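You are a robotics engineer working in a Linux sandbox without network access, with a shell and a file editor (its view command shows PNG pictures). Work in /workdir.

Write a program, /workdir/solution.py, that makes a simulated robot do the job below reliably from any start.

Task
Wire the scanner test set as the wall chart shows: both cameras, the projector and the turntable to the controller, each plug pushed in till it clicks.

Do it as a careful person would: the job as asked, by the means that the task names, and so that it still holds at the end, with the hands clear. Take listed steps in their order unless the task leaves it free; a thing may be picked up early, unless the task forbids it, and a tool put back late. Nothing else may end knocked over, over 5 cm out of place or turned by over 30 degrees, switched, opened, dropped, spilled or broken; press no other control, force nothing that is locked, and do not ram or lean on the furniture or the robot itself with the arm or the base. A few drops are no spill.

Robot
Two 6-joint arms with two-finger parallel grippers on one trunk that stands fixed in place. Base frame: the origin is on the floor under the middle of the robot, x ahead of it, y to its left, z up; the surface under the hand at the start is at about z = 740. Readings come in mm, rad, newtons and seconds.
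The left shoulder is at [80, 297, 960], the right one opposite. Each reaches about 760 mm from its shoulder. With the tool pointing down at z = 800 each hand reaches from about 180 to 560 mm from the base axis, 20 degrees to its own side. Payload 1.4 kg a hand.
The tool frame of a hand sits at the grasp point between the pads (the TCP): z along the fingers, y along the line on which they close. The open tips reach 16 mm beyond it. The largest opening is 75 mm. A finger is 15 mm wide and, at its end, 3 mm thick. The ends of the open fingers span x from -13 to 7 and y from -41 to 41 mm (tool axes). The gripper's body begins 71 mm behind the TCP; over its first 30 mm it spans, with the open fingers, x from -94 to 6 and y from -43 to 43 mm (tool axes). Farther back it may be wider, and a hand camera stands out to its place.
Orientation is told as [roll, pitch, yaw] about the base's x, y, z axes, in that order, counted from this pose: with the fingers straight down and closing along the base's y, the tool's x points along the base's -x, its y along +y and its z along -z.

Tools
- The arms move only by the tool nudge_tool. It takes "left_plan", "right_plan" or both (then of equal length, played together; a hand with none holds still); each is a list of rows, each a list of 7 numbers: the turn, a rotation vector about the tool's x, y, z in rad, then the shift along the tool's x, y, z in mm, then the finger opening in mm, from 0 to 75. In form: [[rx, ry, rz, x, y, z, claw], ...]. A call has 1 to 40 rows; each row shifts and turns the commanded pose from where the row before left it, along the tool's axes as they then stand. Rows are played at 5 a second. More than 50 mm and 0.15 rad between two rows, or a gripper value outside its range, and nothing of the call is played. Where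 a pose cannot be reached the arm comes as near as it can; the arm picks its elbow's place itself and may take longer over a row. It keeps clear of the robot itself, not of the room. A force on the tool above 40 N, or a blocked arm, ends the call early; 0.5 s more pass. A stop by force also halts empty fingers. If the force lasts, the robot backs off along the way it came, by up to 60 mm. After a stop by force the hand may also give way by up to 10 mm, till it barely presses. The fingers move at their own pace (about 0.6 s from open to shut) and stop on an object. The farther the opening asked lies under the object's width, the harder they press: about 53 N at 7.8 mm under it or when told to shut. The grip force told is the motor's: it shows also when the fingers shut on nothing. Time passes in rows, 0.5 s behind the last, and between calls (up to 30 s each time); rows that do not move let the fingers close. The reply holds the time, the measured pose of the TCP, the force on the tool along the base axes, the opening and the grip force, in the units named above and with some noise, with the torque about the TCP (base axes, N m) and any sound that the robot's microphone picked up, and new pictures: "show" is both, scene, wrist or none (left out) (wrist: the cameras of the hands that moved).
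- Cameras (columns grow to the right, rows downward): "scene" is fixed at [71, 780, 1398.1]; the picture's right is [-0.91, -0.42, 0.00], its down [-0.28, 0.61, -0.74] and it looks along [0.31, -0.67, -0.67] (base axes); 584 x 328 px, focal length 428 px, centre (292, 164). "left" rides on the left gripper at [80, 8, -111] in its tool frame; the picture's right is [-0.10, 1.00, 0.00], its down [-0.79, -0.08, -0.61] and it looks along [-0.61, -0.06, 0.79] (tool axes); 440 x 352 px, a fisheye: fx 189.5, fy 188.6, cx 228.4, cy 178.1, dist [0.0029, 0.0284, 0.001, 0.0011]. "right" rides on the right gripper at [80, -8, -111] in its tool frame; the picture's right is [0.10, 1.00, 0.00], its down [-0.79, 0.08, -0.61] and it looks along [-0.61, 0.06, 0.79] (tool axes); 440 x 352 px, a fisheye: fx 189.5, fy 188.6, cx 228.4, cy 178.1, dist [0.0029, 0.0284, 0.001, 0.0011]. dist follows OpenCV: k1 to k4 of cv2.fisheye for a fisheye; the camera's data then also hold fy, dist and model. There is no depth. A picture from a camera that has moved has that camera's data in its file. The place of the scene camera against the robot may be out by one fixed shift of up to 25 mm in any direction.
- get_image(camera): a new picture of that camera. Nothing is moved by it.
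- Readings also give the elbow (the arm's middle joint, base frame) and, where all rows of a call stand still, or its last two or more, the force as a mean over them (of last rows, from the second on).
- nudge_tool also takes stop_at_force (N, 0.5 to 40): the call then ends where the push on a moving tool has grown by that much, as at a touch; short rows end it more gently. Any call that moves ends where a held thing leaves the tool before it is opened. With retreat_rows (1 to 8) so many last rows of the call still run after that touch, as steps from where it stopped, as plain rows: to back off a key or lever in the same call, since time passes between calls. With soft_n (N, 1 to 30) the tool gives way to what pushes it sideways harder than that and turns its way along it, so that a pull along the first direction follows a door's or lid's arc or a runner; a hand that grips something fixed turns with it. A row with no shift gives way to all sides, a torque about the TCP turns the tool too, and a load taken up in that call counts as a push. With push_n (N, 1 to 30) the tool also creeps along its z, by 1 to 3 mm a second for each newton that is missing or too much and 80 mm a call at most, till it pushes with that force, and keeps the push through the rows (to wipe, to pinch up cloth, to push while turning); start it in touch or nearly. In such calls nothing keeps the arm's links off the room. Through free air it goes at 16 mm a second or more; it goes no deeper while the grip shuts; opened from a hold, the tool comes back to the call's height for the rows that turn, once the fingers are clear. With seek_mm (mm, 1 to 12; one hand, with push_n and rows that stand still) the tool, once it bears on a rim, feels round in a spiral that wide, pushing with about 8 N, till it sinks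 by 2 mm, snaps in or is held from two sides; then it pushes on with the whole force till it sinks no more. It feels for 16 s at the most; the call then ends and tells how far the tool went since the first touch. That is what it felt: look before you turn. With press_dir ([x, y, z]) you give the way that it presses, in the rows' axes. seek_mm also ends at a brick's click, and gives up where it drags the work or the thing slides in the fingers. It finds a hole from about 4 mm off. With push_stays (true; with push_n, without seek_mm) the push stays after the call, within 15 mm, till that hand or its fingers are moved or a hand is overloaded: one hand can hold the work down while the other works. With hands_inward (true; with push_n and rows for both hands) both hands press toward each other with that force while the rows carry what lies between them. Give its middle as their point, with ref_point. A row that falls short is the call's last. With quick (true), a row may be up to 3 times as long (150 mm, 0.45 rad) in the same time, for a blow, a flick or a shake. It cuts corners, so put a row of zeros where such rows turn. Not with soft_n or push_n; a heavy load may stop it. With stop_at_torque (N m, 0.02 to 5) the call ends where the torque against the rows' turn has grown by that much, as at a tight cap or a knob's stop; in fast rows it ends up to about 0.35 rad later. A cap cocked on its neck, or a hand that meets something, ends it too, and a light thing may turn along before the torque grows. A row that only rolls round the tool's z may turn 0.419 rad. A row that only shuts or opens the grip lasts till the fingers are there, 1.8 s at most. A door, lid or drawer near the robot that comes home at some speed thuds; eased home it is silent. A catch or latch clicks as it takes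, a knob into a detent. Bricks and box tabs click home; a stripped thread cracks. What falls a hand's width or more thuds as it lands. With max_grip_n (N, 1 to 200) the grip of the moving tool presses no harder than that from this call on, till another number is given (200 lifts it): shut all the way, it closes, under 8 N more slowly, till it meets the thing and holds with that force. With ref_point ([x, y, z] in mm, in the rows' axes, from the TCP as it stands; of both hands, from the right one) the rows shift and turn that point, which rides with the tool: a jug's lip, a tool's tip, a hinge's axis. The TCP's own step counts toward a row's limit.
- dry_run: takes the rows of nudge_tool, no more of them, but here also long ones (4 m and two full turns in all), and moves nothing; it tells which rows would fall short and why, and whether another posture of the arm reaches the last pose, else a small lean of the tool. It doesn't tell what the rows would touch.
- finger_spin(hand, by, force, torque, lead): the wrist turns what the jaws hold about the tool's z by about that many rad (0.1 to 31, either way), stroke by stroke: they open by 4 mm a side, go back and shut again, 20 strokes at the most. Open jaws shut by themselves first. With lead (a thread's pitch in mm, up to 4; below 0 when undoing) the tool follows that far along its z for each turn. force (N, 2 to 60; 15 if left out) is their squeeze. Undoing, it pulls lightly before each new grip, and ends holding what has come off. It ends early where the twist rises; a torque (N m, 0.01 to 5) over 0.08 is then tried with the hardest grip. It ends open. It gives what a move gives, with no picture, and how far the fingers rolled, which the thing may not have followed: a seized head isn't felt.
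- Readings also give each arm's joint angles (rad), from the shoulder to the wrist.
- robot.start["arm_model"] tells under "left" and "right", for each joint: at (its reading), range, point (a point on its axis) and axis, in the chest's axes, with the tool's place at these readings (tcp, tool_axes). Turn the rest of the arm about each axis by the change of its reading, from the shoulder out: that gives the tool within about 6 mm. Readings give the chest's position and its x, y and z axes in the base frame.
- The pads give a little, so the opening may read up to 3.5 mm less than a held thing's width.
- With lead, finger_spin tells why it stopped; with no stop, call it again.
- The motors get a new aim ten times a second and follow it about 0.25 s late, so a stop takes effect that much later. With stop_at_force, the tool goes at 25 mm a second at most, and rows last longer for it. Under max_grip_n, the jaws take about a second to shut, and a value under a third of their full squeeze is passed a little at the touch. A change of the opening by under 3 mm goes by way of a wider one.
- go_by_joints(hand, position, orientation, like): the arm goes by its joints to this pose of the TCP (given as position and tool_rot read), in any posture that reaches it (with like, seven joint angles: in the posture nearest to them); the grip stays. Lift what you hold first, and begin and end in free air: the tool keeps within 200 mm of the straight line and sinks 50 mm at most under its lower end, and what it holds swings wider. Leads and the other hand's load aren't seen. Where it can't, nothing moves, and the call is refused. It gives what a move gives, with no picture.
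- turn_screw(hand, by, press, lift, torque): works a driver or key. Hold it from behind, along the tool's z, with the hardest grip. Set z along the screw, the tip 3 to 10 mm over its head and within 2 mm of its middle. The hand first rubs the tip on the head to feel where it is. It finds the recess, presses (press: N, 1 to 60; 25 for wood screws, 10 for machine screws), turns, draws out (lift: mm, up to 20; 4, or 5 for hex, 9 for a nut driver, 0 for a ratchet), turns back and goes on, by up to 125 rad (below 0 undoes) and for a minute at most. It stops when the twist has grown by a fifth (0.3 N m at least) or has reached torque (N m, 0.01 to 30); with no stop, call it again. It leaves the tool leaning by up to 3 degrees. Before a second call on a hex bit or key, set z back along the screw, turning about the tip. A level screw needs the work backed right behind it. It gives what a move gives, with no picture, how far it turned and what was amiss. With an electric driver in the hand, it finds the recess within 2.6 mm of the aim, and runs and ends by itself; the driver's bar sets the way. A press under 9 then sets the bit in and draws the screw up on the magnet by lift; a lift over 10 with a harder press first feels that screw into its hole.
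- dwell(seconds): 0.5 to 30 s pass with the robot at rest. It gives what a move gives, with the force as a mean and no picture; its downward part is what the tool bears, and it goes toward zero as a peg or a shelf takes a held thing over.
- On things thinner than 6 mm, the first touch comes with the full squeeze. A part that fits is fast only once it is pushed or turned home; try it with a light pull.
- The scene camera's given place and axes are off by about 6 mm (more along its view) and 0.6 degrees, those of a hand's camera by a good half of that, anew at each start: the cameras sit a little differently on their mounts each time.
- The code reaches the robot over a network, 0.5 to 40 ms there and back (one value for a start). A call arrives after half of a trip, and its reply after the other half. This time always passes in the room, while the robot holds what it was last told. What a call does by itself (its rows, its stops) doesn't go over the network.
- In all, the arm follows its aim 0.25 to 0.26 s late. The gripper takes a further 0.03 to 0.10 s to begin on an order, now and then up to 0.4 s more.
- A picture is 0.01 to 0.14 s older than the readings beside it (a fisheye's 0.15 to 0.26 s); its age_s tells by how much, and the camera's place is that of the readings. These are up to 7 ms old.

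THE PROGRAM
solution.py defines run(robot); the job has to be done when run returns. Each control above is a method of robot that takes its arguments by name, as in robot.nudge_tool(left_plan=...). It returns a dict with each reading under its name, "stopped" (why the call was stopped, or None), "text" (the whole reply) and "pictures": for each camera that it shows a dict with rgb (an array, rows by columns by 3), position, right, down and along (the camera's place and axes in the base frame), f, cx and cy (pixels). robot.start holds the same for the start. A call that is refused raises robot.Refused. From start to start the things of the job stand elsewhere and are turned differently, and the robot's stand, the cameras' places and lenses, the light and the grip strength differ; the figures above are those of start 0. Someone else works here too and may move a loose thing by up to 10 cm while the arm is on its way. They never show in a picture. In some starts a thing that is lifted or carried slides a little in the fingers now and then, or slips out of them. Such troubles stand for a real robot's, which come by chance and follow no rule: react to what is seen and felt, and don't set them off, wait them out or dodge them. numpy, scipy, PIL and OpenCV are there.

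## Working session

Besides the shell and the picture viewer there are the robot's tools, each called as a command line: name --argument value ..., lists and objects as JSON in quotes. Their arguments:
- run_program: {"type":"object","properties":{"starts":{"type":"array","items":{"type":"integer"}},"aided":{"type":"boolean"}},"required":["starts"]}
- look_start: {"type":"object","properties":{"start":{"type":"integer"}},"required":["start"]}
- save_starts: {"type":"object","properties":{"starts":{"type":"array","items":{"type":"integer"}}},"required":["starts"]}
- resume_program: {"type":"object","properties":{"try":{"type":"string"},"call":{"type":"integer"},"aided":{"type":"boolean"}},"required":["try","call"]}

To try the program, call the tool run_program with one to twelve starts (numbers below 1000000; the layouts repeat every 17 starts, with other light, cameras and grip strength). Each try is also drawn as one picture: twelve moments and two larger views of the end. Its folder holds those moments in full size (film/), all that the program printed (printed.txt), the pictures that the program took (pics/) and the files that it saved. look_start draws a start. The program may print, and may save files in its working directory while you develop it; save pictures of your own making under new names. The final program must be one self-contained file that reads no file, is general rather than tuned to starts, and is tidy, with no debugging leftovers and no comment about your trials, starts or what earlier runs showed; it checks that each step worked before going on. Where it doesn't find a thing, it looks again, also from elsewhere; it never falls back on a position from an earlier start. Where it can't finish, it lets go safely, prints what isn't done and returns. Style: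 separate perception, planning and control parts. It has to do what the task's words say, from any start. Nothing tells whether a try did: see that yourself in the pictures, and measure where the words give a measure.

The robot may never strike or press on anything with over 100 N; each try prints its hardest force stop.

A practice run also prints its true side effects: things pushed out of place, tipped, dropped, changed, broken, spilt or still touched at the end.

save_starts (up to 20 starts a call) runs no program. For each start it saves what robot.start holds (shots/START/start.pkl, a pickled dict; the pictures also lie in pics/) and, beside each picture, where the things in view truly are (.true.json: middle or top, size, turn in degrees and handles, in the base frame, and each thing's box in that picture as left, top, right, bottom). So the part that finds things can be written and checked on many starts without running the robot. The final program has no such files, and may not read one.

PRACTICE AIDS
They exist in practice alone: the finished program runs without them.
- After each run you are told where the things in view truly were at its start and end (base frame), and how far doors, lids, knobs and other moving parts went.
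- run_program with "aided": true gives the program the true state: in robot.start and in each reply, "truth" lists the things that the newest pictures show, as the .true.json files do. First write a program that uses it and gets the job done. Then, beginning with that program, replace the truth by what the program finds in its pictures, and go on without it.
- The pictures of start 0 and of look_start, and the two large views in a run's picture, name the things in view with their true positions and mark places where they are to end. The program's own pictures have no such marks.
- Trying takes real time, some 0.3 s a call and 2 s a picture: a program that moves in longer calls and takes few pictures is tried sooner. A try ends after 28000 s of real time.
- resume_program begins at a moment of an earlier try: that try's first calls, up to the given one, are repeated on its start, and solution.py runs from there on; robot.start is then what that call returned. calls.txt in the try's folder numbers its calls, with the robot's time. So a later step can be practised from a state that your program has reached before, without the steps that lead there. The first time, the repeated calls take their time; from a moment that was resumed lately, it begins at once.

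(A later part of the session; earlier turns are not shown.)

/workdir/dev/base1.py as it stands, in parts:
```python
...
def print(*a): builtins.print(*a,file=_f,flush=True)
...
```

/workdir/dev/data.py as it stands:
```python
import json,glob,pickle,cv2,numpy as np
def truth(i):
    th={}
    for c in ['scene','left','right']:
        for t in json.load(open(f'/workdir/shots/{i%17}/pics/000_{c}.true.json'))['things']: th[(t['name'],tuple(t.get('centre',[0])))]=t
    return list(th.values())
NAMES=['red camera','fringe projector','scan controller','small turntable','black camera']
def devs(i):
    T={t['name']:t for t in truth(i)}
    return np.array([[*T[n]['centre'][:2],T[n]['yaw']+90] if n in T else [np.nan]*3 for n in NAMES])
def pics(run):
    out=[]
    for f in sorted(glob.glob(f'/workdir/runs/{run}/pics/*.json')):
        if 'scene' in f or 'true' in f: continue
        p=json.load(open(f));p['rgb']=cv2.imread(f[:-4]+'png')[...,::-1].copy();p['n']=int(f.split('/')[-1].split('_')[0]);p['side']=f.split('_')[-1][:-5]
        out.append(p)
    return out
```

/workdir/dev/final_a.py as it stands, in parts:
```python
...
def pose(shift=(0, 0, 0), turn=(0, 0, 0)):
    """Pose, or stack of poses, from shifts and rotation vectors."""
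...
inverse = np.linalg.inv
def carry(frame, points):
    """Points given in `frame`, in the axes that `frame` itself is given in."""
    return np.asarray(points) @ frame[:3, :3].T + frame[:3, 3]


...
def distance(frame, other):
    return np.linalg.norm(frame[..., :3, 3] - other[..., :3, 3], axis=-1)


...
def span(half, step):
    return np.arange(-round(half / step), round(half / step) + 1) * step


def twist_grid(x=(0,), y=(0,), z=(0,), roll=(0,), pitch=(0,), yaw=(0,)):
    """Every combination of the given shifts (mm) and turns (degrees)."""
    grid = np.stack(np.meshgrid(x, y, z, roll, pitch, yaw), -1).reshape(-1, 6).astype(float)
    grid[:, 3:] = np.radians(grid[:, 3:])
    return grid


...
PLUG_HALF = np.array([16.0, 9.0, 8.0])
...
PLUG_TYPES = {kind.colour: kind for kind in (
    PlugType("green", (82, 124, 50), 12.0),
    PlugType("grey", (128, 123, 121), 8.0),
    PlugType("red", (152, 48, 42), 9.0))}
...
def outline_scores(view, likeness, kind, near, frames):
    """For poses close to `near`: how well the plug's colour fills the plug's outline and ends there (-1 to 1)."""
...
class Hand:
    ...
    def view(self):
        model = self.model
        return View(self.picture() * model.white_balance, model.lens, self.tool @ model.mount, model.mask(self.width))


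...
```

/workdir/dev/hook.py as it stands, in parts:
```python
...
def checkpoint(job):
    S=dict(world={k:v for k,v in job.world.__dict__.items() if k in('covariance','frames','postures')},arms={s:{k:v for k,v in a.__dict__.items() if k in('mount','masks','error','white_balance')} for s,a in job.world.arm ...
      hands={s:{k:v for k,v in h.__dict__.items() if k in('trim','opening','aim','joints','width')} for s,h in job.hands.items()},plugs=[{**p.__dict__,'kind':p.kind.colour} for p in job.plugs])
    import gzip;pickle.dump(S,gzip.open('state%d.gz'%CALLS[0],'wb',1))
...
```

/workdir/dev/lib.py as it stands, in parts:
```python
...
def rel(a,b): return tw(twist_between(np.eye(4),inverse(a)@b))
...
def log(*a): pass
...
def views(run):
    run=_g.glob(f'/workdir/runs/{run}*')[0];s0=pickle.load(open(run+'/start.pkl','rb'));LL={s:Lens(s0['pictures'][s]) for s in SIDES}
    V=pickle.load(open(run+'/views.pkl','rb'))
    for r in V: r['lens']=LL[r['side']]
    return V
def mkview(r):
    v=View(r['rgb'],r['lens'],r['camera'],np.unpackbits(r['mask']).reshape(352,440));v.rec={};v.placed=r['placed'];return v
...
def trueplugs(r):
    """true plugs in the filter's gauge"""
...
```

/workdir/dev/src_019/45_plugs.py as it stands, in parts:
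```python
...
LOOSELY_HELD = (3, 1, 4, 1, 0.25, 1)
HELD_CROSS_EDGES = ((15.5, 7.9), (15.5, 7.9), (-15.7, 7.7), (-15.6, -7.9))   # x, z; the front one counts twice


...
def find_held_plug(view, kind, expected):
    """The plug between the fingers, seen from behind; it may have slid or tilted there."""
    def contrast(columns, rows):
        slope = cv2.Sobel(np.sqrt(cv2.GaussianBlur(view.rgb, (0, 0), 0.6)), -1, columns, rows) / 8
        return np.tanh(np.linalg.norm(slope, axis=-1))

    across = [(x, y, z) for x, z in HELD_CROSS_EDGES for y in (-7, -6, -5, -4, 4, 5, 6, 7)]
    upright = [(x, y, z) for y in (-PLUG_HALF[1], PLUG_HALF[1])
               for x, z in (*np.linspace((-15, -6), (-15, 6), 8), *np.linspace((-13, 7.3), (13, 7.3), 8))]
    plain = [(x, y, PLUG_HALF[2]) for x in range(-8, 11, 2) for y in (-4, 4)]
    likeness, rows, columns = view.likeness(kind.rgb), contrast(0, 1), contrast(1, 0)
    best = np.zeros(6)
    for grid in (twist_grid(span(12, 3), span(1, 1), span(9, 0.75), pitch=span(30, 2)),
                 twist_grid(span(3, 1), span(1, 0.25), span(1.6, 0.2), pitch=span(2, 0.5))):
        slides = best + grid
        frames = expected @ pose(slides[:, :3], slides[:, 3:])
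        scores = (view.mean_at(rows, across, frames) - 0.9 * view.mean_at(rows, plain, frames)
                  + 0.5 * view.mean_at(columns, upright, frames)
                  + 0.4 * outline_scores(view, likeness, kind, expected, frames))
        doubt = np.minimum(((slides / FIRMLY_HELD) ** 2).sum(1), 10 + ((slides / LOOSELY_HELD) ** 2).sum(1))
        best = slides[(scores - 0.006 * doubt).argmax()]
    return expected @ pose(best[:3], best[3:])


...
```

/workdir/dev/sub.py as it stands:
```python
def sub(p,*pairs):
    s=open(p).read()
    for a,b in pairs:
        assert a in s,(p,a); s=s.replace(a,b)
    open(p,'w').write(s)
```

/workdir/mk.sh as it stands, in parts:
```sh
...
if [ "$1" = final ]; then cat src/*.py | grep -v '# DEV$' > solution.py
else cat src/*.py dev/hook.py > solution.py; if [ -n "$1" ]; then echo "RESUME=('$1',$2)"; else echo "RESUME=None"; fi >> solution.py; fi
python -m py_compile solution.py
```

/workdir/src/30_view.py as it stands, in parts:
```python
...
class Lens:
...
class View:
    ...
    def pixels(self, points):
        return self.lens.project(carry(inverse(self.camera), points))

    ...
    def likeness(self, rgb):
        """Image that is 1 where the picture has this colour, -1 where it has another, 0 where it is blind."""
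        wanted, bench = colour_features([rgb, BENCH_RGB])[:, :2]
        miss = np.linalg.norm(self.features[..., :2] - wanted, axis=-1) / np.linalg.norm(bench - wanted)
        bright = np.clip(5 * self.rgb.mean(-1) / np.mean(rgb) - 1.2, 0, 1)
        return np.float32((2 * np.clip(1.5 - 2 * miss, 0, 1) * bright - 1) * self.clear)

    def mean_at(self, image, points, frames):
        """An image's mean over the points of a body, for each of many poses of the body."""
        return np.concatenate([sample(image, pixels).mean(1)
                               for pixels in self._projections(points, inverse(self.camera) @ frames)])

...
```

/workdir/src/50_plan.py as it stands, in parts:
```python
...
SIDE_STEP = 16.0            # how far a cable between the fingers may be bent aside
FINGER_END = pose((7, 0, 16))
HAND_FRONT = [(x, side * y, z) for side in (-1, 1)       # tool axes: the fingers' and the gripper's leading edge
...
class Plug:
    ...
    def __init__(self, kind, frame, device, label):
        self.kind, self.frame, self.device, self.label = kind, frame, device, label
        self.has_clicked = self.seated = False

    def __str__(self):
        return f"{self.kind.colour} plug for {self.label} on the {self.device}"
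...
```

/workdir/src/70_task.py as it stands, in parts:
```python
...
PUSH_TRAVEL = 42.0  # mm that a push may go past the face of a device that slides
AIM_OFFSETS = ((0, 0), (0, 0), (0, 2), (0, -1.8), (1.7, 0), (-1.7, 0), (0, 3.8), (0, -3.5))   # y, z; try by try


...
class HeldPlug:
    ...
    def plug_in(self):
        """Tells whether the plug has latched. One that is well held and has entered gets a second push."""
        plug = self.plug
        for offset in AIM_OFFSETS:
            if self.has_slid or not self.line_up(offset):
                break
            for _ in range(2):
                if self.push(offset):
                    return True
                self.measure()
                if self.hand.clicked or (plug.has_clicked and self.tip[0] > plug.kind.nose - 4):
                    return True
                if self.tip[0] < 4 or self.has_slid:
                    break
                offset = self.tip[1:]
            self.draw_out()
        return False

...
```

View /workdir/v/a.png

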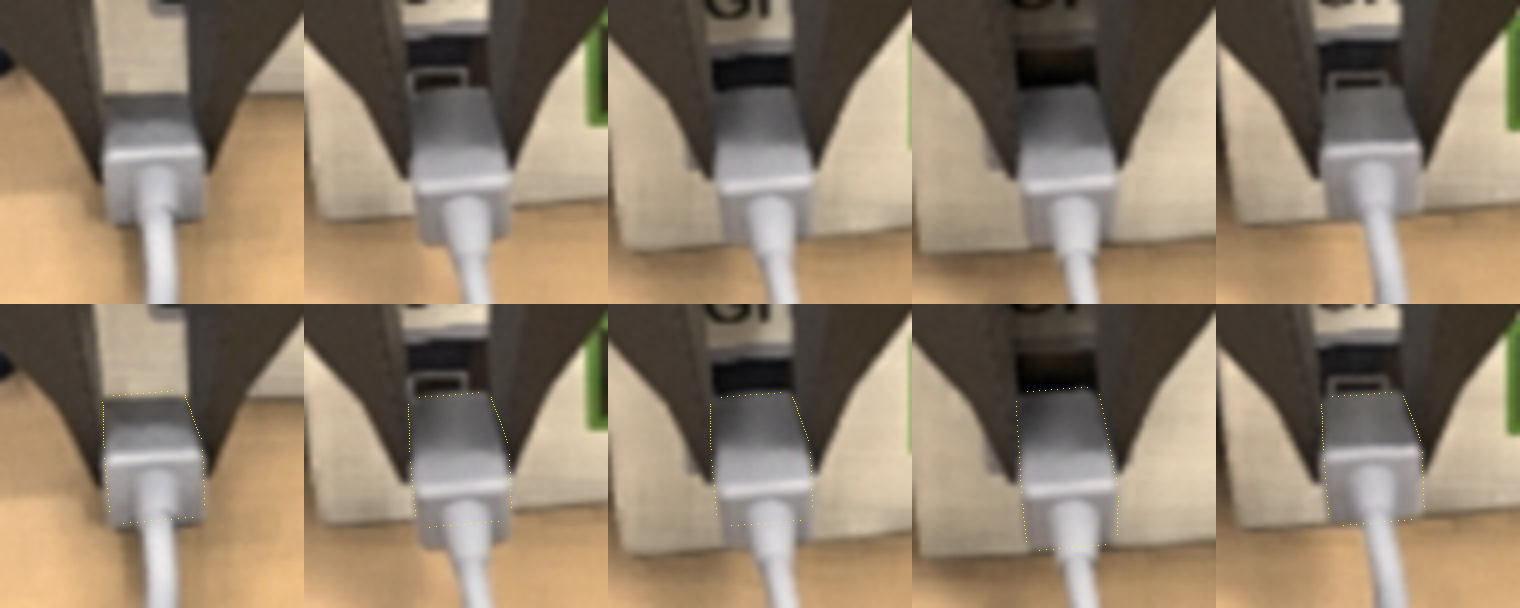

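```bash
cd /workdir && cat > dev/h7.py <<'P'
exec(open('/workdir/dev/lib.py').read())
import glob
D=[]
for run in sorted(glob.glob('runs/01[4-9]_*')+glob.glob('runs/02[2-9]_*')):
    try: V=views(run[5:])
    except Exception: continue
    for i,r in enumerate(V):
        if 'prior' not in r: g=r;continue
        if not r['truth'] or r['width']<15: continue
        c=[f for k,f in trueplugs(r) if k.colour==r['kind']]
        if not c: continue
        t=min(c,key=lambda f:distance(f,r['prior']))
        if distance(t,r['prior'])>15: continue
        keep=lambda q:{k:(q[k].__dict__ if k=='lens' else q[k]) for k in('rgb','lens','camera','mask','placed','mount','prior','plug','kind') if k in q}
        D.append(dict(keep(r),true=t,grip=keep(g),name=f'{run[5:]}:{i}'))
pickle.dump(D,open('dev/held2.pkl','wb'));print(len(D))
P
python dev/h7.py; cat > dev/h8.py <<'P'
exec(open('/workdir/dev/lib.py').read())
D=pickle.load(open('/workdir/dev/held2.pkl','rb'))
def mk(r):
    L=Lens.__new__(Lens);L.__dict__=r['lens'];return mkview({**r,'lens':L})
def rear_shift(first,view,frame):
    def relief(v):
        im=np.log(v.rgb+25);return cv2.GaussianBlur(im,(0,0),0.7)-cv2.GaussianBlur(im,(0,0),2.5)
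    c=view.pixels(carry(frame,[(-16,y,z) for y in(-8,8) for z in(-7,10)]));(x0,y0),(x1,y1)=c.min(0).round().astype(int),c.max(0).round().astype(int)+1
    S=cv2.matchTemplate(relief(view)[y0-14:y1+14,x0-3:x1+3],relief(first)[y0:y1,x0:x1],cv2.TM_CCOEFF_NORMED).max(1)
    return S.argmax()-14,S.max(),S[12:17].max()
R=[]
for r in D:
    v,g=mk(r),mk(r['grip']);s=rear_shift(g,v,r['prior']);t=rel(r['prior'],r['true']);e=rel(r['prior'],r['plug'])
    R.append([*s,t[4]])
    if abs(s[0])>1 or abs(t[4])>5 or abs(e[4])>5 or s[1]<0.55: print(r['name'],r['kind'],np.round(s,2),'true',t[[0,2,4]],'est',e[[0,2,4]])
R=np.array(R);print(np.percentile(R[:,1],[0,1,5,50]))
P
python dev/h8.py | cut -c1-120
```

```text
827
014_start18:62 green [-1.    0.46  0.46] true [-0.1  1.  -0.1] est [-0.5  0.5 -3. ]
014_start22:57 green [0.  0.4 0.4] true [ 0.6  1.2 -0.1] est [-0.6  0.6 -3.7]
014_start25:44 green [-8.    0.59  0.35] true [  1.   -1.1 -13.1] est [  3.5  -3.8 -17.8]
014_start25:45 green [-5.    0.43  0.16] true [-6.1  3.2  5.5] est [-0.3  0.3 -0.2]
014_start25:46 green [-5.    0.59  0.26] true [-2.1  2.6  5.1] est [-0.2  0.2 -0.4]
014_start25:47 green [-5.    0.5   0.19] true [-14.2   2.5   5. ] est [-0.2  0.2 -0.2]
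014_start25:49 green [-5.    0.56  0.23] true [-10.1   3.1   5.3] est [-0.2  0.1 -0.4]
014_start25:50 green [-5.    0.58  0.29] true [-1.   2.9  5. ] est [-0.2  0.3 -0.4]
014_start25:51 green [-5.    0.52  0.16] true [-0.7  3.3  4.6] est [-0.4  0.4  0.1]
014_start25:52 green [-5.    0.48  0.15] true [-0.9  2.8  4.8] est [-0.2  0.1  0.2]
014_start25:53 green [-5.    0.48  0.15] true [-1.1  2.2  5.4] est [-0.4  0.3  0.2]
014_start25:54 green [-5.    0.56  0.19] true [-1.3  2.6  4.9] est [-0.2  0.1  0.1]
014_start25:55 green [-5.    0.49  0.18] true [-0.7  2.6  5.6] est [-0.2  0.1  0.2]
014_start25:56 green [-5.    0.47  0.15] true [-2.1  3.1  5.4] est [-0.4  0.4  0.2]
014_start25:57 green [-5.    0.48  0.14] true [-1.1  3.   5.3] est [-0.2  0.1  0.3]
014_start25:58 green [-5.    0.45  0.16] true [-0.9  2.6  4.3] est [-0.4  0.5 -0.4]
014_start25:59 green [-5.    0.48  0.14] true [-1.   2.8  3.8] est [-0.3  0.4 -0.6]
014_start25:60 green [-5.    0.51  0.15] true [-1.1  2.6  4. ] est [-0.2  0.3  0.1]
014_start25:64 green [0.   0.47 0.47] true [1.4 1.  0.1] est [-0.4 -1.2 -0.9]
014_start25:65 green [0.   0.51 0.51] true [1.6 0.9 0.8] est [ 0.2  1.  -1.5]
014_start25:66 green [-2.   0.4  0.4] true [1.7 1.5 0.5] est [-0.3 -0.4 -2.6]
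014_start29:32 red [0.   0.76 0.76] true [ 3.2  3.7 -0.2] est [  4.8   0.4 -10.5]
014_start29:33 red [-1.    0.57  0.57] true [-4.8  2.4 10.7] est [-0.2  0.6  1.7]
014_start29:40 green [-1.    0.84  0.84] true [-1.5  0.7 -2.4] est [ 1.4 -0.8 -7.1]
014_start29:67 green [0.   0.53 0.53] true [-0.2  0.6  0.3] est [-0.2  0.2 -1.4]
014_start31:60 green [-3.    0.47  0.45] true [-1.1  1.1  0.8] est [-0.5 -0.4 -2.9]
014_start31:61 green [-7.    0.55  0.44] true [-2.3 -0.1  0.8] est [ 0.1  0.5 -0.8]
014_start31:63 green [-2.    0.46  0.46] true [-0.5  1.2  1.3] est [-0.5 -0.1 -3.9]
014_start31:64 green [-10.     0.55   0.45] true [-0.5  1.6  1.2] est [0.4 0.7 0.3]
014_start31:65 green [-11.     0.54   0.47] true [-1.   0.5  1.1] est [ 0.4  0.6 -0.3]
014_start31:66 green [-8.    0.56  0.48] true [-0.5  1.   1.2] est [ 0.2  0.5 -0.7]
014_start31:98 green [-1.    0.53  0.53] true [ 0.4 -0.  -0.2] est [-0.5  0.4 -2.1]
014_start31:99 green [0.   0.55 0.55] true [-0.9 -0.2  0.7] est [-0.1  1.4 -1.1]
014_start31:101 green [-1.    0.53  0.53] true [ 1.9  1.  -0.4] est [-0.3  1.  -2.7]
016_start20:38 green [-2.    0.82  0.82] true [ 0.5 -0.5 -3. ] est [ 0.   0.  -3.5]
016_start21:61 green [-2.    0.47  0.47] true [0.5 0.9 0.4] est [0.  1.1 0. ]
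016_start25:55 green [-11.     0.45   0.06] true [  1.3  -7.3 -13.3] est [  3.   -9.6 -18. ]
016_start31:11 grey [-2.    0.79  0.79] true [-0.2 -0.5 -3.3] est [-1.  -0.3 -3.5]
016_start31:12 grey [-2.    0.81  0.81] true [-0.2 -0.7 -2.6] est [ 0.  -0.9 -0.5]
016_start31:42 green [-8.    0.55  0.24] true [ -1.   -3.3 -14. ] est [  0.   -4.3 -13. ]
016_start31:47 green [-3.    0.57  0.48] true [0.2 1.8 0. ] est [0.  0.8 0.5]
016_start31:57 green [-1.   0.5  0.5] true [-0.   0.5 -2. ] est [-0.  0.  0.]
016_start31:58 green [-2.    0.37  0.37] true [ 0.7  1.1 -2.5] est [ 0.  -0.2 -0.5]
017_start24:36 green [-8.    0.39  0.3 ] true [  1.7  -1.5 -12.2] est [  6.   -5.  -18.5]
017_start24:48 green [0.   0.54 0.54] true [ 0.5  2.2 -1.6] est [-2.   1.1 -6. ]
017_start26:61 green [-3.    0.43  0.39] true [-0.7  0.8  0.5] est [0.  0.4 0.5]
017_start27:37 green [-1.    0.48  0.48] true [ 3.8  0.1 -0.2] est [1.  0.9 0.5]
017_start27:38 green [-1.    0.48  0.48] true [ 3.4  0.2 -0.3] est [1.  1.1 0. ]
017_start27:39 green [-1.    0.49  0.49] true [ 3.2  0.7 -0.4] est [1.  0.8 0.5]
017_start27:40 green [-1.   0.5  0.5] true [ 3.2  0.7 -0.3] est [1.  0.8 0.5]
017_start27:41 green [-1.    0.52  0.52] true [ 3.   0.2 -0.1] est [1.  0.7 0.5]
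017_start27:42 green [-2.    0.51  0.51] true [ 3.   0.4 -0.2] est [1.  0.9 0.5]
017_start32:48 green [-6.    0.6   0.51] true [1.5 0.7 0.4] est [0.  0.9 2. ]
017_start32:54 green [-2.    0.66  0.66] true [ 1.3  0.  -3.8] est [ 2.  -0.4 -5.5]
017_start33:46 green [-1.    0.51  0.51] true [1.5 0.5 0.5] est [-1.   0.8 -0.5]
017_start34:47 green [-4.    0.53  0.5 ] true [0.1 0.9 1.1] est [0.  0.8 0.5]
018_start27:32 green [-5.    0.58  0.49] true [1.7 1.  0.9] est [-0.   0.8  0.5]
018_start38:48 green [-4.    0.49  0.36] true [ 0.2  1.6 -0.2] est [ 0.   0.5 -0. ]
018_start38:53 red [1.   0.43 0.43] true [ 0.2  1.  -0.3] est [ 0.   0.8 -0. ]
018_start38:54 red [1.   0.47 0.47] true [ 0.3  0.9 -0.3] est [0.  0.8 0.5]
018_start39:55 green [0.   0.54 0.54] true [ 0.6  1.7 -0.9] est [0.  0.4 0. ]
018_start39:56 green [0.   0.55 0.55] true [-10.2   1.7  -0.2] est [0.  0.4 0. ]
018_start41:47 green [0.   0.48 0.48] true [ 1.2  0.5 -0. ] est [ 0.   0.9 -0. ]
018_start41:60 green [-1.    0.42  0.42] true [ 2.4  1.8 -0.6] est [0.  0.9 0. ]
018_start42:24 green [-5.    0.41  0.27] true [  0.4  -3.1 -11.3] est [ 1.  -4.9 -8.5]
018_start42:35 green [0.   0.47 0.47] true [-0.1  0.5  0.6] est [ 0.  -0.2  0.5]
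019_start39:56 green [-4.    0.51  0.37] true [ 0.6  1.1 -0.3] est [0.  0.3 0. ]
019_start48:43 green [0.   0.52 0.52] true [ 2.   0.8 -0.3] est [0.  0.5 0. ]
019_start49:48 green [-8.    0.61  0.56] true [0.7 1.4 1.2] est [-0.   1.5  0. ]
019_start50:44 green [-4.    0.52  0.38] true [1.5 1.2 1. ] est [0.  0.8 0.5]
019_start52:58 green [0.   0.52 0.52] true [0.4 0.8 0.2] est [-0.  0. -0.]
019_start54:60 green [0.   0.43 0.43] true [ 1.3  0.9 -0.1] est [0.  0.4 0.5]
019_start54:61 green [0.   0.47 0.47] true [-13.4   0.9  -0.2] est [0.  0.4 0. ]
019_start54:62 green [0.   0.39 0.39] true [1.6 0.8 0. ] est [-0.   0.8 -0.5]
019_start54:63 green [0.   0.39 0.39] true [2.  0.7 0.4] est [0.  0.4 0. ]
019_start57:44 green [0.   0.54 0.54] true [0.7 1.2 1.2] est [0.  0.9 0.5]
019_start60:52 green [0.   0.86 0.86] true [-1.1  1.1 -1.3] est [ 4.  -1.1 -8. ]
022_start102:47 green [-6.    0.6   0.58] true [0.7 0.3 0.7] est [-4.   2.8 -2.5]
022_start102:48 green [-8.    0.57  0.53] true [0.7 0.7 0.2] est [ 0.   0.8 -0.5]
022_start102:60 green [0.   0.53 0.53] true [1.4 0.7 1.1] est [0.  0.4 0.5]
022_start111:47 green [-4.    0.55  0.45] true [2.2 0.3 0.2] est [0.  0.4 0.5]
022_start112:53 green [-4.    0.53  0.39] true [2.4 0.2 0. ] est [ 0.   0.6 -0. ]
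022_start113:42 green [0.   0.54 0.54] true [0.8 0.7 0.2] est [0.  0.2 0.5]
022_start115:60 green [-1.    0.76  0.76] true [ 1.  -0.9 -3.2] est [ 0.   0.2 -5.5]
022_start115:61 green [-2.    0.67  0.67] true [ 1.6 -0.  -3.7] est [-3.   1.  -3.5]
022_start115:62 green [-2.    0.69  0.69] true [ 2.   0.1 -3.9] est [-3.   0.9 -3.5]
022_start117:48 green [0.   0.49 0.49] true [-0.2  1.1  0.3] est [0.  0.5 0.5]
022_start118:44 green [-5.    0.59  0.36] true [ 1.7  0.9 -0. ] est [-0.   0.4  0.5]
024_start61:32 green [0.   0.89 0.89] true [-0.6  1.1 -0.5] est [ 3.  -0.2 -8.5]
024_start61:43 green [-4.    0.53  0.42] true [ 1.1  0.5 -0.3] est [ 0.  1. -0.]
024_start63:72 green [-1.    0.49  0.49] true [ 1.3 -0.2  0.5] est [0.  0.5 0. ]
024_start65:11 grey [-8.    0.58  0.51] true [ -0.7  -1.5 -14.1] est [ 0.  -0.4 -0.5]
024_start65:12 grey [-8.    0.61  0.51] true [ -0.4  -1.9 -14.7] est [ 0.  -0.2 -0. ]
024_start65:13 grey [-8.    0.63  0.51] true [ -1.   -1.4 -13.8] est [ 0.  -0.4 -0. ]
024_start65:14 grey [-8.    0.61  0.52] true [ -0.6  -2.1 -14.4] est [ 0.   0.2 -0.5]
024_start65:15 grey [-8.    0.65  0.51] true [ -0.8  -1.9 -14.1] est [ 0.  -0.2 -0. ]
024_start65:16 grey [-8.    0.62  0.52] true [ -0.7  -1.9 -13.6] est [-0.  -0.4 -0. ]
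024_start65:17 grey [-8.    0.61  0.51] true [ -1.7  -2.2 -14.1] est [ 0.  -0.4  0. ]
024_start65:18 grey [-8.    0.62  0.52] true [ -1.   -1.3 -14.2] est [  2.   -3.6 -22. ]
024_start65:65 green [0.  0.5 0.5] true [0.7 0.2 0.8] est [-2.   2.9 -4. ]
024_start65:67 green [0.   0.51 0.51] true [2.6 0.9 0.2] est [-0.   0.5  0.5]
024_start69:24 grey [-2.    0.68  0.68] true [-0.  -0.5 -2.8] est [ 0.  -1.2 -0.5]
024_start69:25 grey [-2.    0.68  0.68] true [-0.4 -0.4 -2.3] est [-0.  -1.2 -0.5]
024_start73:66 green [-4.    0.5   0.43] true [1.1 1.  0.9] est [-0.   0.2  0.5]
[0.37172961 0.42693612 0.50859795 0.80551243]
```

```bash
cd /workdir && nproc; cat > dev/h9.py <<'P'
exec(open('/workdir/dev/lib.py').read())
D=pickle.load(open('/workdir/dev/held2.pkl','rb'))
D=[r for r in D if not (r['name'].startswith('014_start25') and 46<int(r['name'].split(':')[1])<64)]
def mk(r):
    L=Lens.__new__(Lens);L.__dict__=r['lens'];return mkview({**r,'lens':L})
grid=twist_grid(span(6,3),(0,),span(9,0.75),pitch=span(24,2))
def feats(view,kind,expected):
    im=np.sqrt(cv2.GaussianBlur(view.rgb,(0,0),0.6))
    con=lambda c,r:np.tanh(np.linalg.norm(cv2.Sobel(im,-1,c,r)/8,axis=-1))
    rows,cols=con(0,1),con(1,0);ridge=np.tanh(np.maximum(-cv2.Sobel(im,-1,0,2).sum(-1)/8,0));curv=np.tanh(np.linalg.norm(cv2.Sobel(im,-1,0,2)/4,axis=-1))
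    line=lambda x,z:[(x,y,z) for y in(-7,-6,-5,-4,4,5,6,7)]
    upright=[(x,y,z) for y in(-9,9) for x,z in(*np.linspace((-15,-6),(-15,6),8),*np.linspace((-13,7.3),(13,7.3),8))]
    plain=[(x,y,8) for x in range(-8,11,2) for y in(-4,4)];back=[(-16,y,z) for y in(-7,7) for z in range(-4,5)]
    F=expected@pose(grid[:,:3],grid[:,3:]);m=lambda i,p:view.mean_at(i,p,F)
    return np.float32([m(rows,line(15.5,7.9)),m(rows,line(-15.7,7.7)),m(rows,line(-15.6,-7.9)),m(rows,plain),m(cols,upright),outline_scores(view,view.likeness(kind.rgb),kind,expected,F),m(ridge,line(-15.7,7.7)),m(rows,back),m(curv,plain)]),F
X=[];E=[];rng=np.random.default_rng(0);N=[]
for r in D:
    v,k=mk(r),PLUG_TYPES[r['kind']]
    for s in(0,1):
        p=r['true']@pose((rng.normal()*2,rel(r['true'],r['prior'])[1],rng.normal()*2.5),(0,rng.uniform(-.3,.3),0)) if s else r['prior']
        f,F=feats(v,k,p);Q=inverse(r['true']@k.tip)@F@k.tip;X.append(f);E.append(np.float32([Q[:,2,3],-57.3*np.arcsin(Q[:,2,0])]))
    N.append((r['name'],rel(r['prior'],r['true'])[4]))
pickle.dump((np.array(X),np.array(E),N,grid),open('/tmp/hf.pkl','wb'))
P
time python dev/h9.py; cat > dev/h10.py <<'P'
import pickle,numpy as np,sys
np.set_printoptions(suppress=True,linewidth=200)
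X,E,N,grid=pickle.load(open('/tmp/hf.pkl','rb'));real=np.array([abs(n[1])>9 for n in N])
doubt=np.float32(np.minimum(((grid/(0.7,1,2,1,0.008,1))**2).sum(1),10+((grid/(3,1,4,1,0.25,1))**2).sum(1)))
def ev(w,show=False):
    S=np.einsum('f,nfc->nc',np.float32(w),X)-0.006*doubt;b=S.argmax(1);e=E[np.arange(len(b)),:,b];a,s=e[::2],e[1::2]
    bad=lambda e:(abs(e[:,0]+.3)>2.2)|(abs(e[:,1])>6)
    L=lambda e:(np.minimum((e[:,0]+.3)**2,12)+np.minimum(e[:,1]**2/9,16)).mean()
    c=L(a)+0.25*L(s)+0.08*L(a[real])
    if show: print(np.round(w,2),'cost %.2f'%c,'bad',bad(a[~real]).sum(),'real',bad(a[real]).sum(),'/',real.sum(),'synth',bad(s).sum(),'z',a[:,0].mean().round(2),a[:,0].std().round(2))
    return c
w=np.array([.5,.25,.25,-.9,.5,.4,0,0,0]);c=ev(w,1)
for d in([.5,.25,.25,-.9,.5,.4,.25,0,0],[.5,.25,.25,-.6,.5,.4,0,-.4,0],[.5,.25,.25,-.6,.5,.4,.25,-.4,0]): ev(d,1)
for st in(.15,.15,.08,.08):
    for k in range(9):
        for sg in(1,-1):
            u=w.copy();u[k]+=sg*st;cu=ev(u)
            if cu<c: w,c=u,cu
    ev(w,1)
P
time python dev/h10.py
```

```text
2
[ 0.5   0.25  0.25 -0.9   0.5   0.4   0.    0.    0.  ] cost 2.79 bad 15 real 9 / 14 synth 54 z -0.25 0.99
[ 0.5   0.25  0.25 -0.9   0.5   0.4   0.25  0.    0.  ] cost 2.58 bad 25 real 7 / 14 synth 53 z -0.2 1.11
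[ 0.5   0.25  0.25 -0.6   0.5   0.4   0.   -0.4   0.  ] cost 1.70 bad 17 real 3 / 14 synth 52 z -0.15 0.87
[ 0.5   0.25  0.25 -0.6   0.5   0.4   0.25 -0.4   0.  ] cost 2.04 bad 28 real 3 / 14 synth 68 z -0.1 1.05
[ 0.5   0.4   0.4  -1.05  0.5   0.55  0.    0.   -0.15] cost 2.36 bad 12 real 7 / 14 synth 43 z -0.24 0.97
[ 0.5   0.4   0.4  -0.9   0.65  0.55  0.    0.   -0.3 ] cost 2.21 bad 13 real 6 / 14 synth 42 z -0.25 0.94
[ 0.5   0.4   0.4  -0.9   0.57  0.47  0.08 -0.08 -0.38] cost 2.17 bad 15 real 6 / 14 synth 39 z -0.29 0.96
[ 0.5   0.48  0.48 -0.9   0.65  0.47  0.08 -0.16 -0.38] cost 1.85 bad 15 real 5 / 14 synth 35 z -0.26 0.94
real	1m49.609s
user	1m46.637s
sys	0m1.683s

real	0m1.449s
user	0m1.250s
sys	0m0.271s
```

```bash
cd /workdir && python - <<'P'
s=open('dev/h10.py').read().split("w=np.array([.5")[0];exec(s)
w=np.array([.5,.3,.3,-.7,.5,.45,0,-.4,0]);c=ev(w,1);rng=np.random.default_rng(0)
for it in range(900):
    u=w+rng.normal(size=9)*0.07*np.array([1,1,1,1,1,1,0,1,0])*(rng.random(9)<.5);cu=ev(u)
    if cu<c: w,c=u,cu
    if it%300==299: ev(w,1)
for d in([.5,.4,.4,-.9,.6,.55,0,-.5,0],[.45,.45,.45,-.9,.6,.6,0,-.5,0],[.4,.4,.4,-.8,.6,.5,0,-.4,0],[.6,.3,.3,-.9,.6,.6,0,-.5,0]): ev(d,1)
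P
```

```text
[ 0.5   0.3   0.3  -0.7   0.5   0.45  0.   -0.4   0.  ] cost 1.68 bad 17 real 3 / 14 synth 54 z -0.15 0.87
[ 0.36  0.25  0.25 -0.68  0.54  0.44  0.   -0.4   0.  ] cost 1.46 bad 8 real 2 / 14 synth 41 z -0.28 0.86
[ 0.36  0.25  0.25 -0.68  0.5   0.44  0.   -0.43  0.  ] cost 1.46 bad 8 real 2 / 14 synth 40 z -0.27 0.86
[ 0.34  0.25  0.23 -0.73  0.5   0.47  0.   -0.43  0.  ] cost 1.43 bad 7 real 2 / 14 synth 36 z -0.31 0.86
[ 0.5   0.4   0.4  -0.9   0.6   0.55  0.   -0.5   0.  ] cost 1.70 bad 16 real 4 / 14 synth 48 z -0.18 0.94
[ 0.45  0.45  0.45 -0.9   0.6   0.6   0.   -0.5   0.  ] cost 1.69 bad 15 real 4 / 14 synth 47 z -0.19 0.93
[ 0.4  0.4  0.4 -0.8  0.6  0.5  0.  -0.4  0. ] cost 1.65 bad 11 real 4 / 14 synth 43 z -0.21 0.9
[ 0.6  0.3  0.3 -0.9  0.6  0.6  0.  -0.5  0. ] cost 1.71 bad 18 real 3 / 14 synth 55 z -0.16 0.94
```

```bash
cd /workdir && python - <<'P'
exec(open('dev/sub.py').read())
sub('src/45_plugs.py',('''HELD_CROSS_EDGES = ((15.5, 7.9), (15.5, 7.9), (-15.7, 7.7), (-15.6, -7.9))   # x, z; the front one counts twice
''',''),
('''    across = [(x, y, z) for x, z in HELD_CROSS_EDGES for y in (-7, -6, -5, -4, 4, 5, 6, 7)]
    upright = [(x, y, z) for y in (-PLUG_HALF[1], PLUG_HALF[1])
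               for x, z in (*np.linspace((-15, -6), (-15, 6), 8), *np.linspace((-13, 7.3), (13, 7.3), 8))]
    plain = [(x, y, PLUG_HALF[2]) for x in range(-8, 11, 2) for y in (-4, 4)]
    likeness, rows, columns = view.likeness(kind.rgb), contrast(0, 1), contrast(1, 0)
''','''    def cross_edge(x, z):
        return [(x, y, z) for y in (-7, -6, -5, -4, 4, 5, 6, 7)]

    front_edge, rear_edges = cross_edge(15.5, 7.9), cross_edge(-15.7, 7.7) + cross_edge(-15.6, -7.9)
    side_edges = [(x, y, z) for y in (-PLUG_HALF[1], PLUG_HALF[1])
                  for x, z in (*np.linspace((-15, -6), (-15, 6), 8), *np.linspace((-13, 7.3), (13, 7.3), 8))]
    top_face = [(x, y, PLUG_HALF[2]) for x in range(-8, 11, 2) for y in (-4, 4)]
    rear_face = [(-PLUG_HALF[0], y, z) for y in (-7, 7) for z in range(-4, 5)]
    likeness, rows, columns = view.likeness(kind.rgb), contrast(0, 1), contrast(1, 0)
    cues = ((0.35, rows, front_edge), (0.5, rows, rear_edges), (0.5, columns, side_edges),
            (-0.7, rows, top_face), (-0.43, rows, rear_face))
'''),
('''        scores = (view.mean_at(rows, across, frames) - 0.9 * view.mean_at(rows, plain, frames)
                  + 0.5 * view.mean_at(columns, upright, frames)
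                  + 0.4 * outline_scores(view, likeness, kind, expected, frames))
''','''        scores = sum(weight * view.mean_at(image, points, frames) for weight, image, points in cues)
        scores += 0.45 * outline_scores(view, likeness, kind, expected, frames)
'''))
sub('src/70_task.py',("AIM_OFFSETS = ((0, 0), (0, 0), (0, 2), (0, -1.8), (1.7, 0), (-1.7, 0), (0, 3.8), (0, -3.5))   # y, z; try by try\n",""),
("        for offset in AIM_OFFSETS:\n            if self.has_slid or not","        for attempt in range(2):\n            offset = next(plug.retry_offsets) if attempt else (0, 0)\n            if self.has_slid or not"))
sub('src/50_plan.py',("FINGER_END = ","RETRY_OFFSETS = ((0, 0), (0, 2), (0, -1.8), (1.7, 0), (-1.7, 0), (0, 3.8), (0, -3.5))   # y, z off a socket's middle\nFINGER_END = "),
("        self.has_clicked = self.seated = False\n","        self.has_clicked = self.seated = False\n        self.retry_offsets = itertools.cycle(RETRY_OFFSETS)\n"))
sub('dev/hook.py',("{**p.__dict__,'kind':p.kind.colour}","{**{k:v for k,v in p.__dict__.items() if k!='retry_offsets'},'kind':p.kind.colour}"))
P
cat > dev/h11.py <<'P'
exec(open('/workdir/dev/h9.py').read().split('grid=')[0])
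E=[]
for r in D:
    k=PLUG_TYPES[r['kind']];f=find_held_plug(mk(r),k,r['prior']);e=rel(r['true']@k.tip,f@k.tip);E.append(e);t=rel(r['prior'],r['true'])[4];g=rel(r['prior'],f)[4]
    if abs(t)>9 or not -6.9<g<11.5: print(r['name'],t,g,e[2],end=' | ')
E=np.array(E);print('\n',np.median(E,0),E.std(0).round(2),(abs(E[:,2]+.3)>2.2).sum())
P
python dev/h11.py; ./mk.sh
```

```text
014_start25:44 -13.1 -17.5 -0.1 | 014_start29:33 10.7 10.5 0.9 | 014_start29:38 -2.7 -7.0 -1.3 | 014_start29:39 -2.9 -8.5 -0.4 | 014_start29:40 -2.4 -8.5 0.1 | 016_start25:55 -13.3 -17.5 -0.7 | 016_start31:42 -14.0 -20.0 -2.0 | 017_start24:36 -12.2 -12.0 -1.7 | 018_start42:24 -11.3 -15.0 -2.5 | 024_start61:32 -0.5 -8.5 2.6 | 024_start65:11 -14.1 -20.0 -0.6 | 024_start65:12 -14.7 -20.0 0.1 | 024_start65:13 -13.8 -20.5 -0.4 | 024_start65:14 -14.4 -21.5 1.5 | 024_start65:15 -14.1 -20.0 -0.1 | 024_start65:16 -13.6 -20.0 1.0 | 024_start65:17 -14.1 -19.5 -0.3 | 024_start65:18 -14.2 -21.5 0.1 | 
 [-0.1  0.2 -0.3  0.   0.  -0.1] [1.39 0.69 0.74 0.41 1.13 0.71] 9
```

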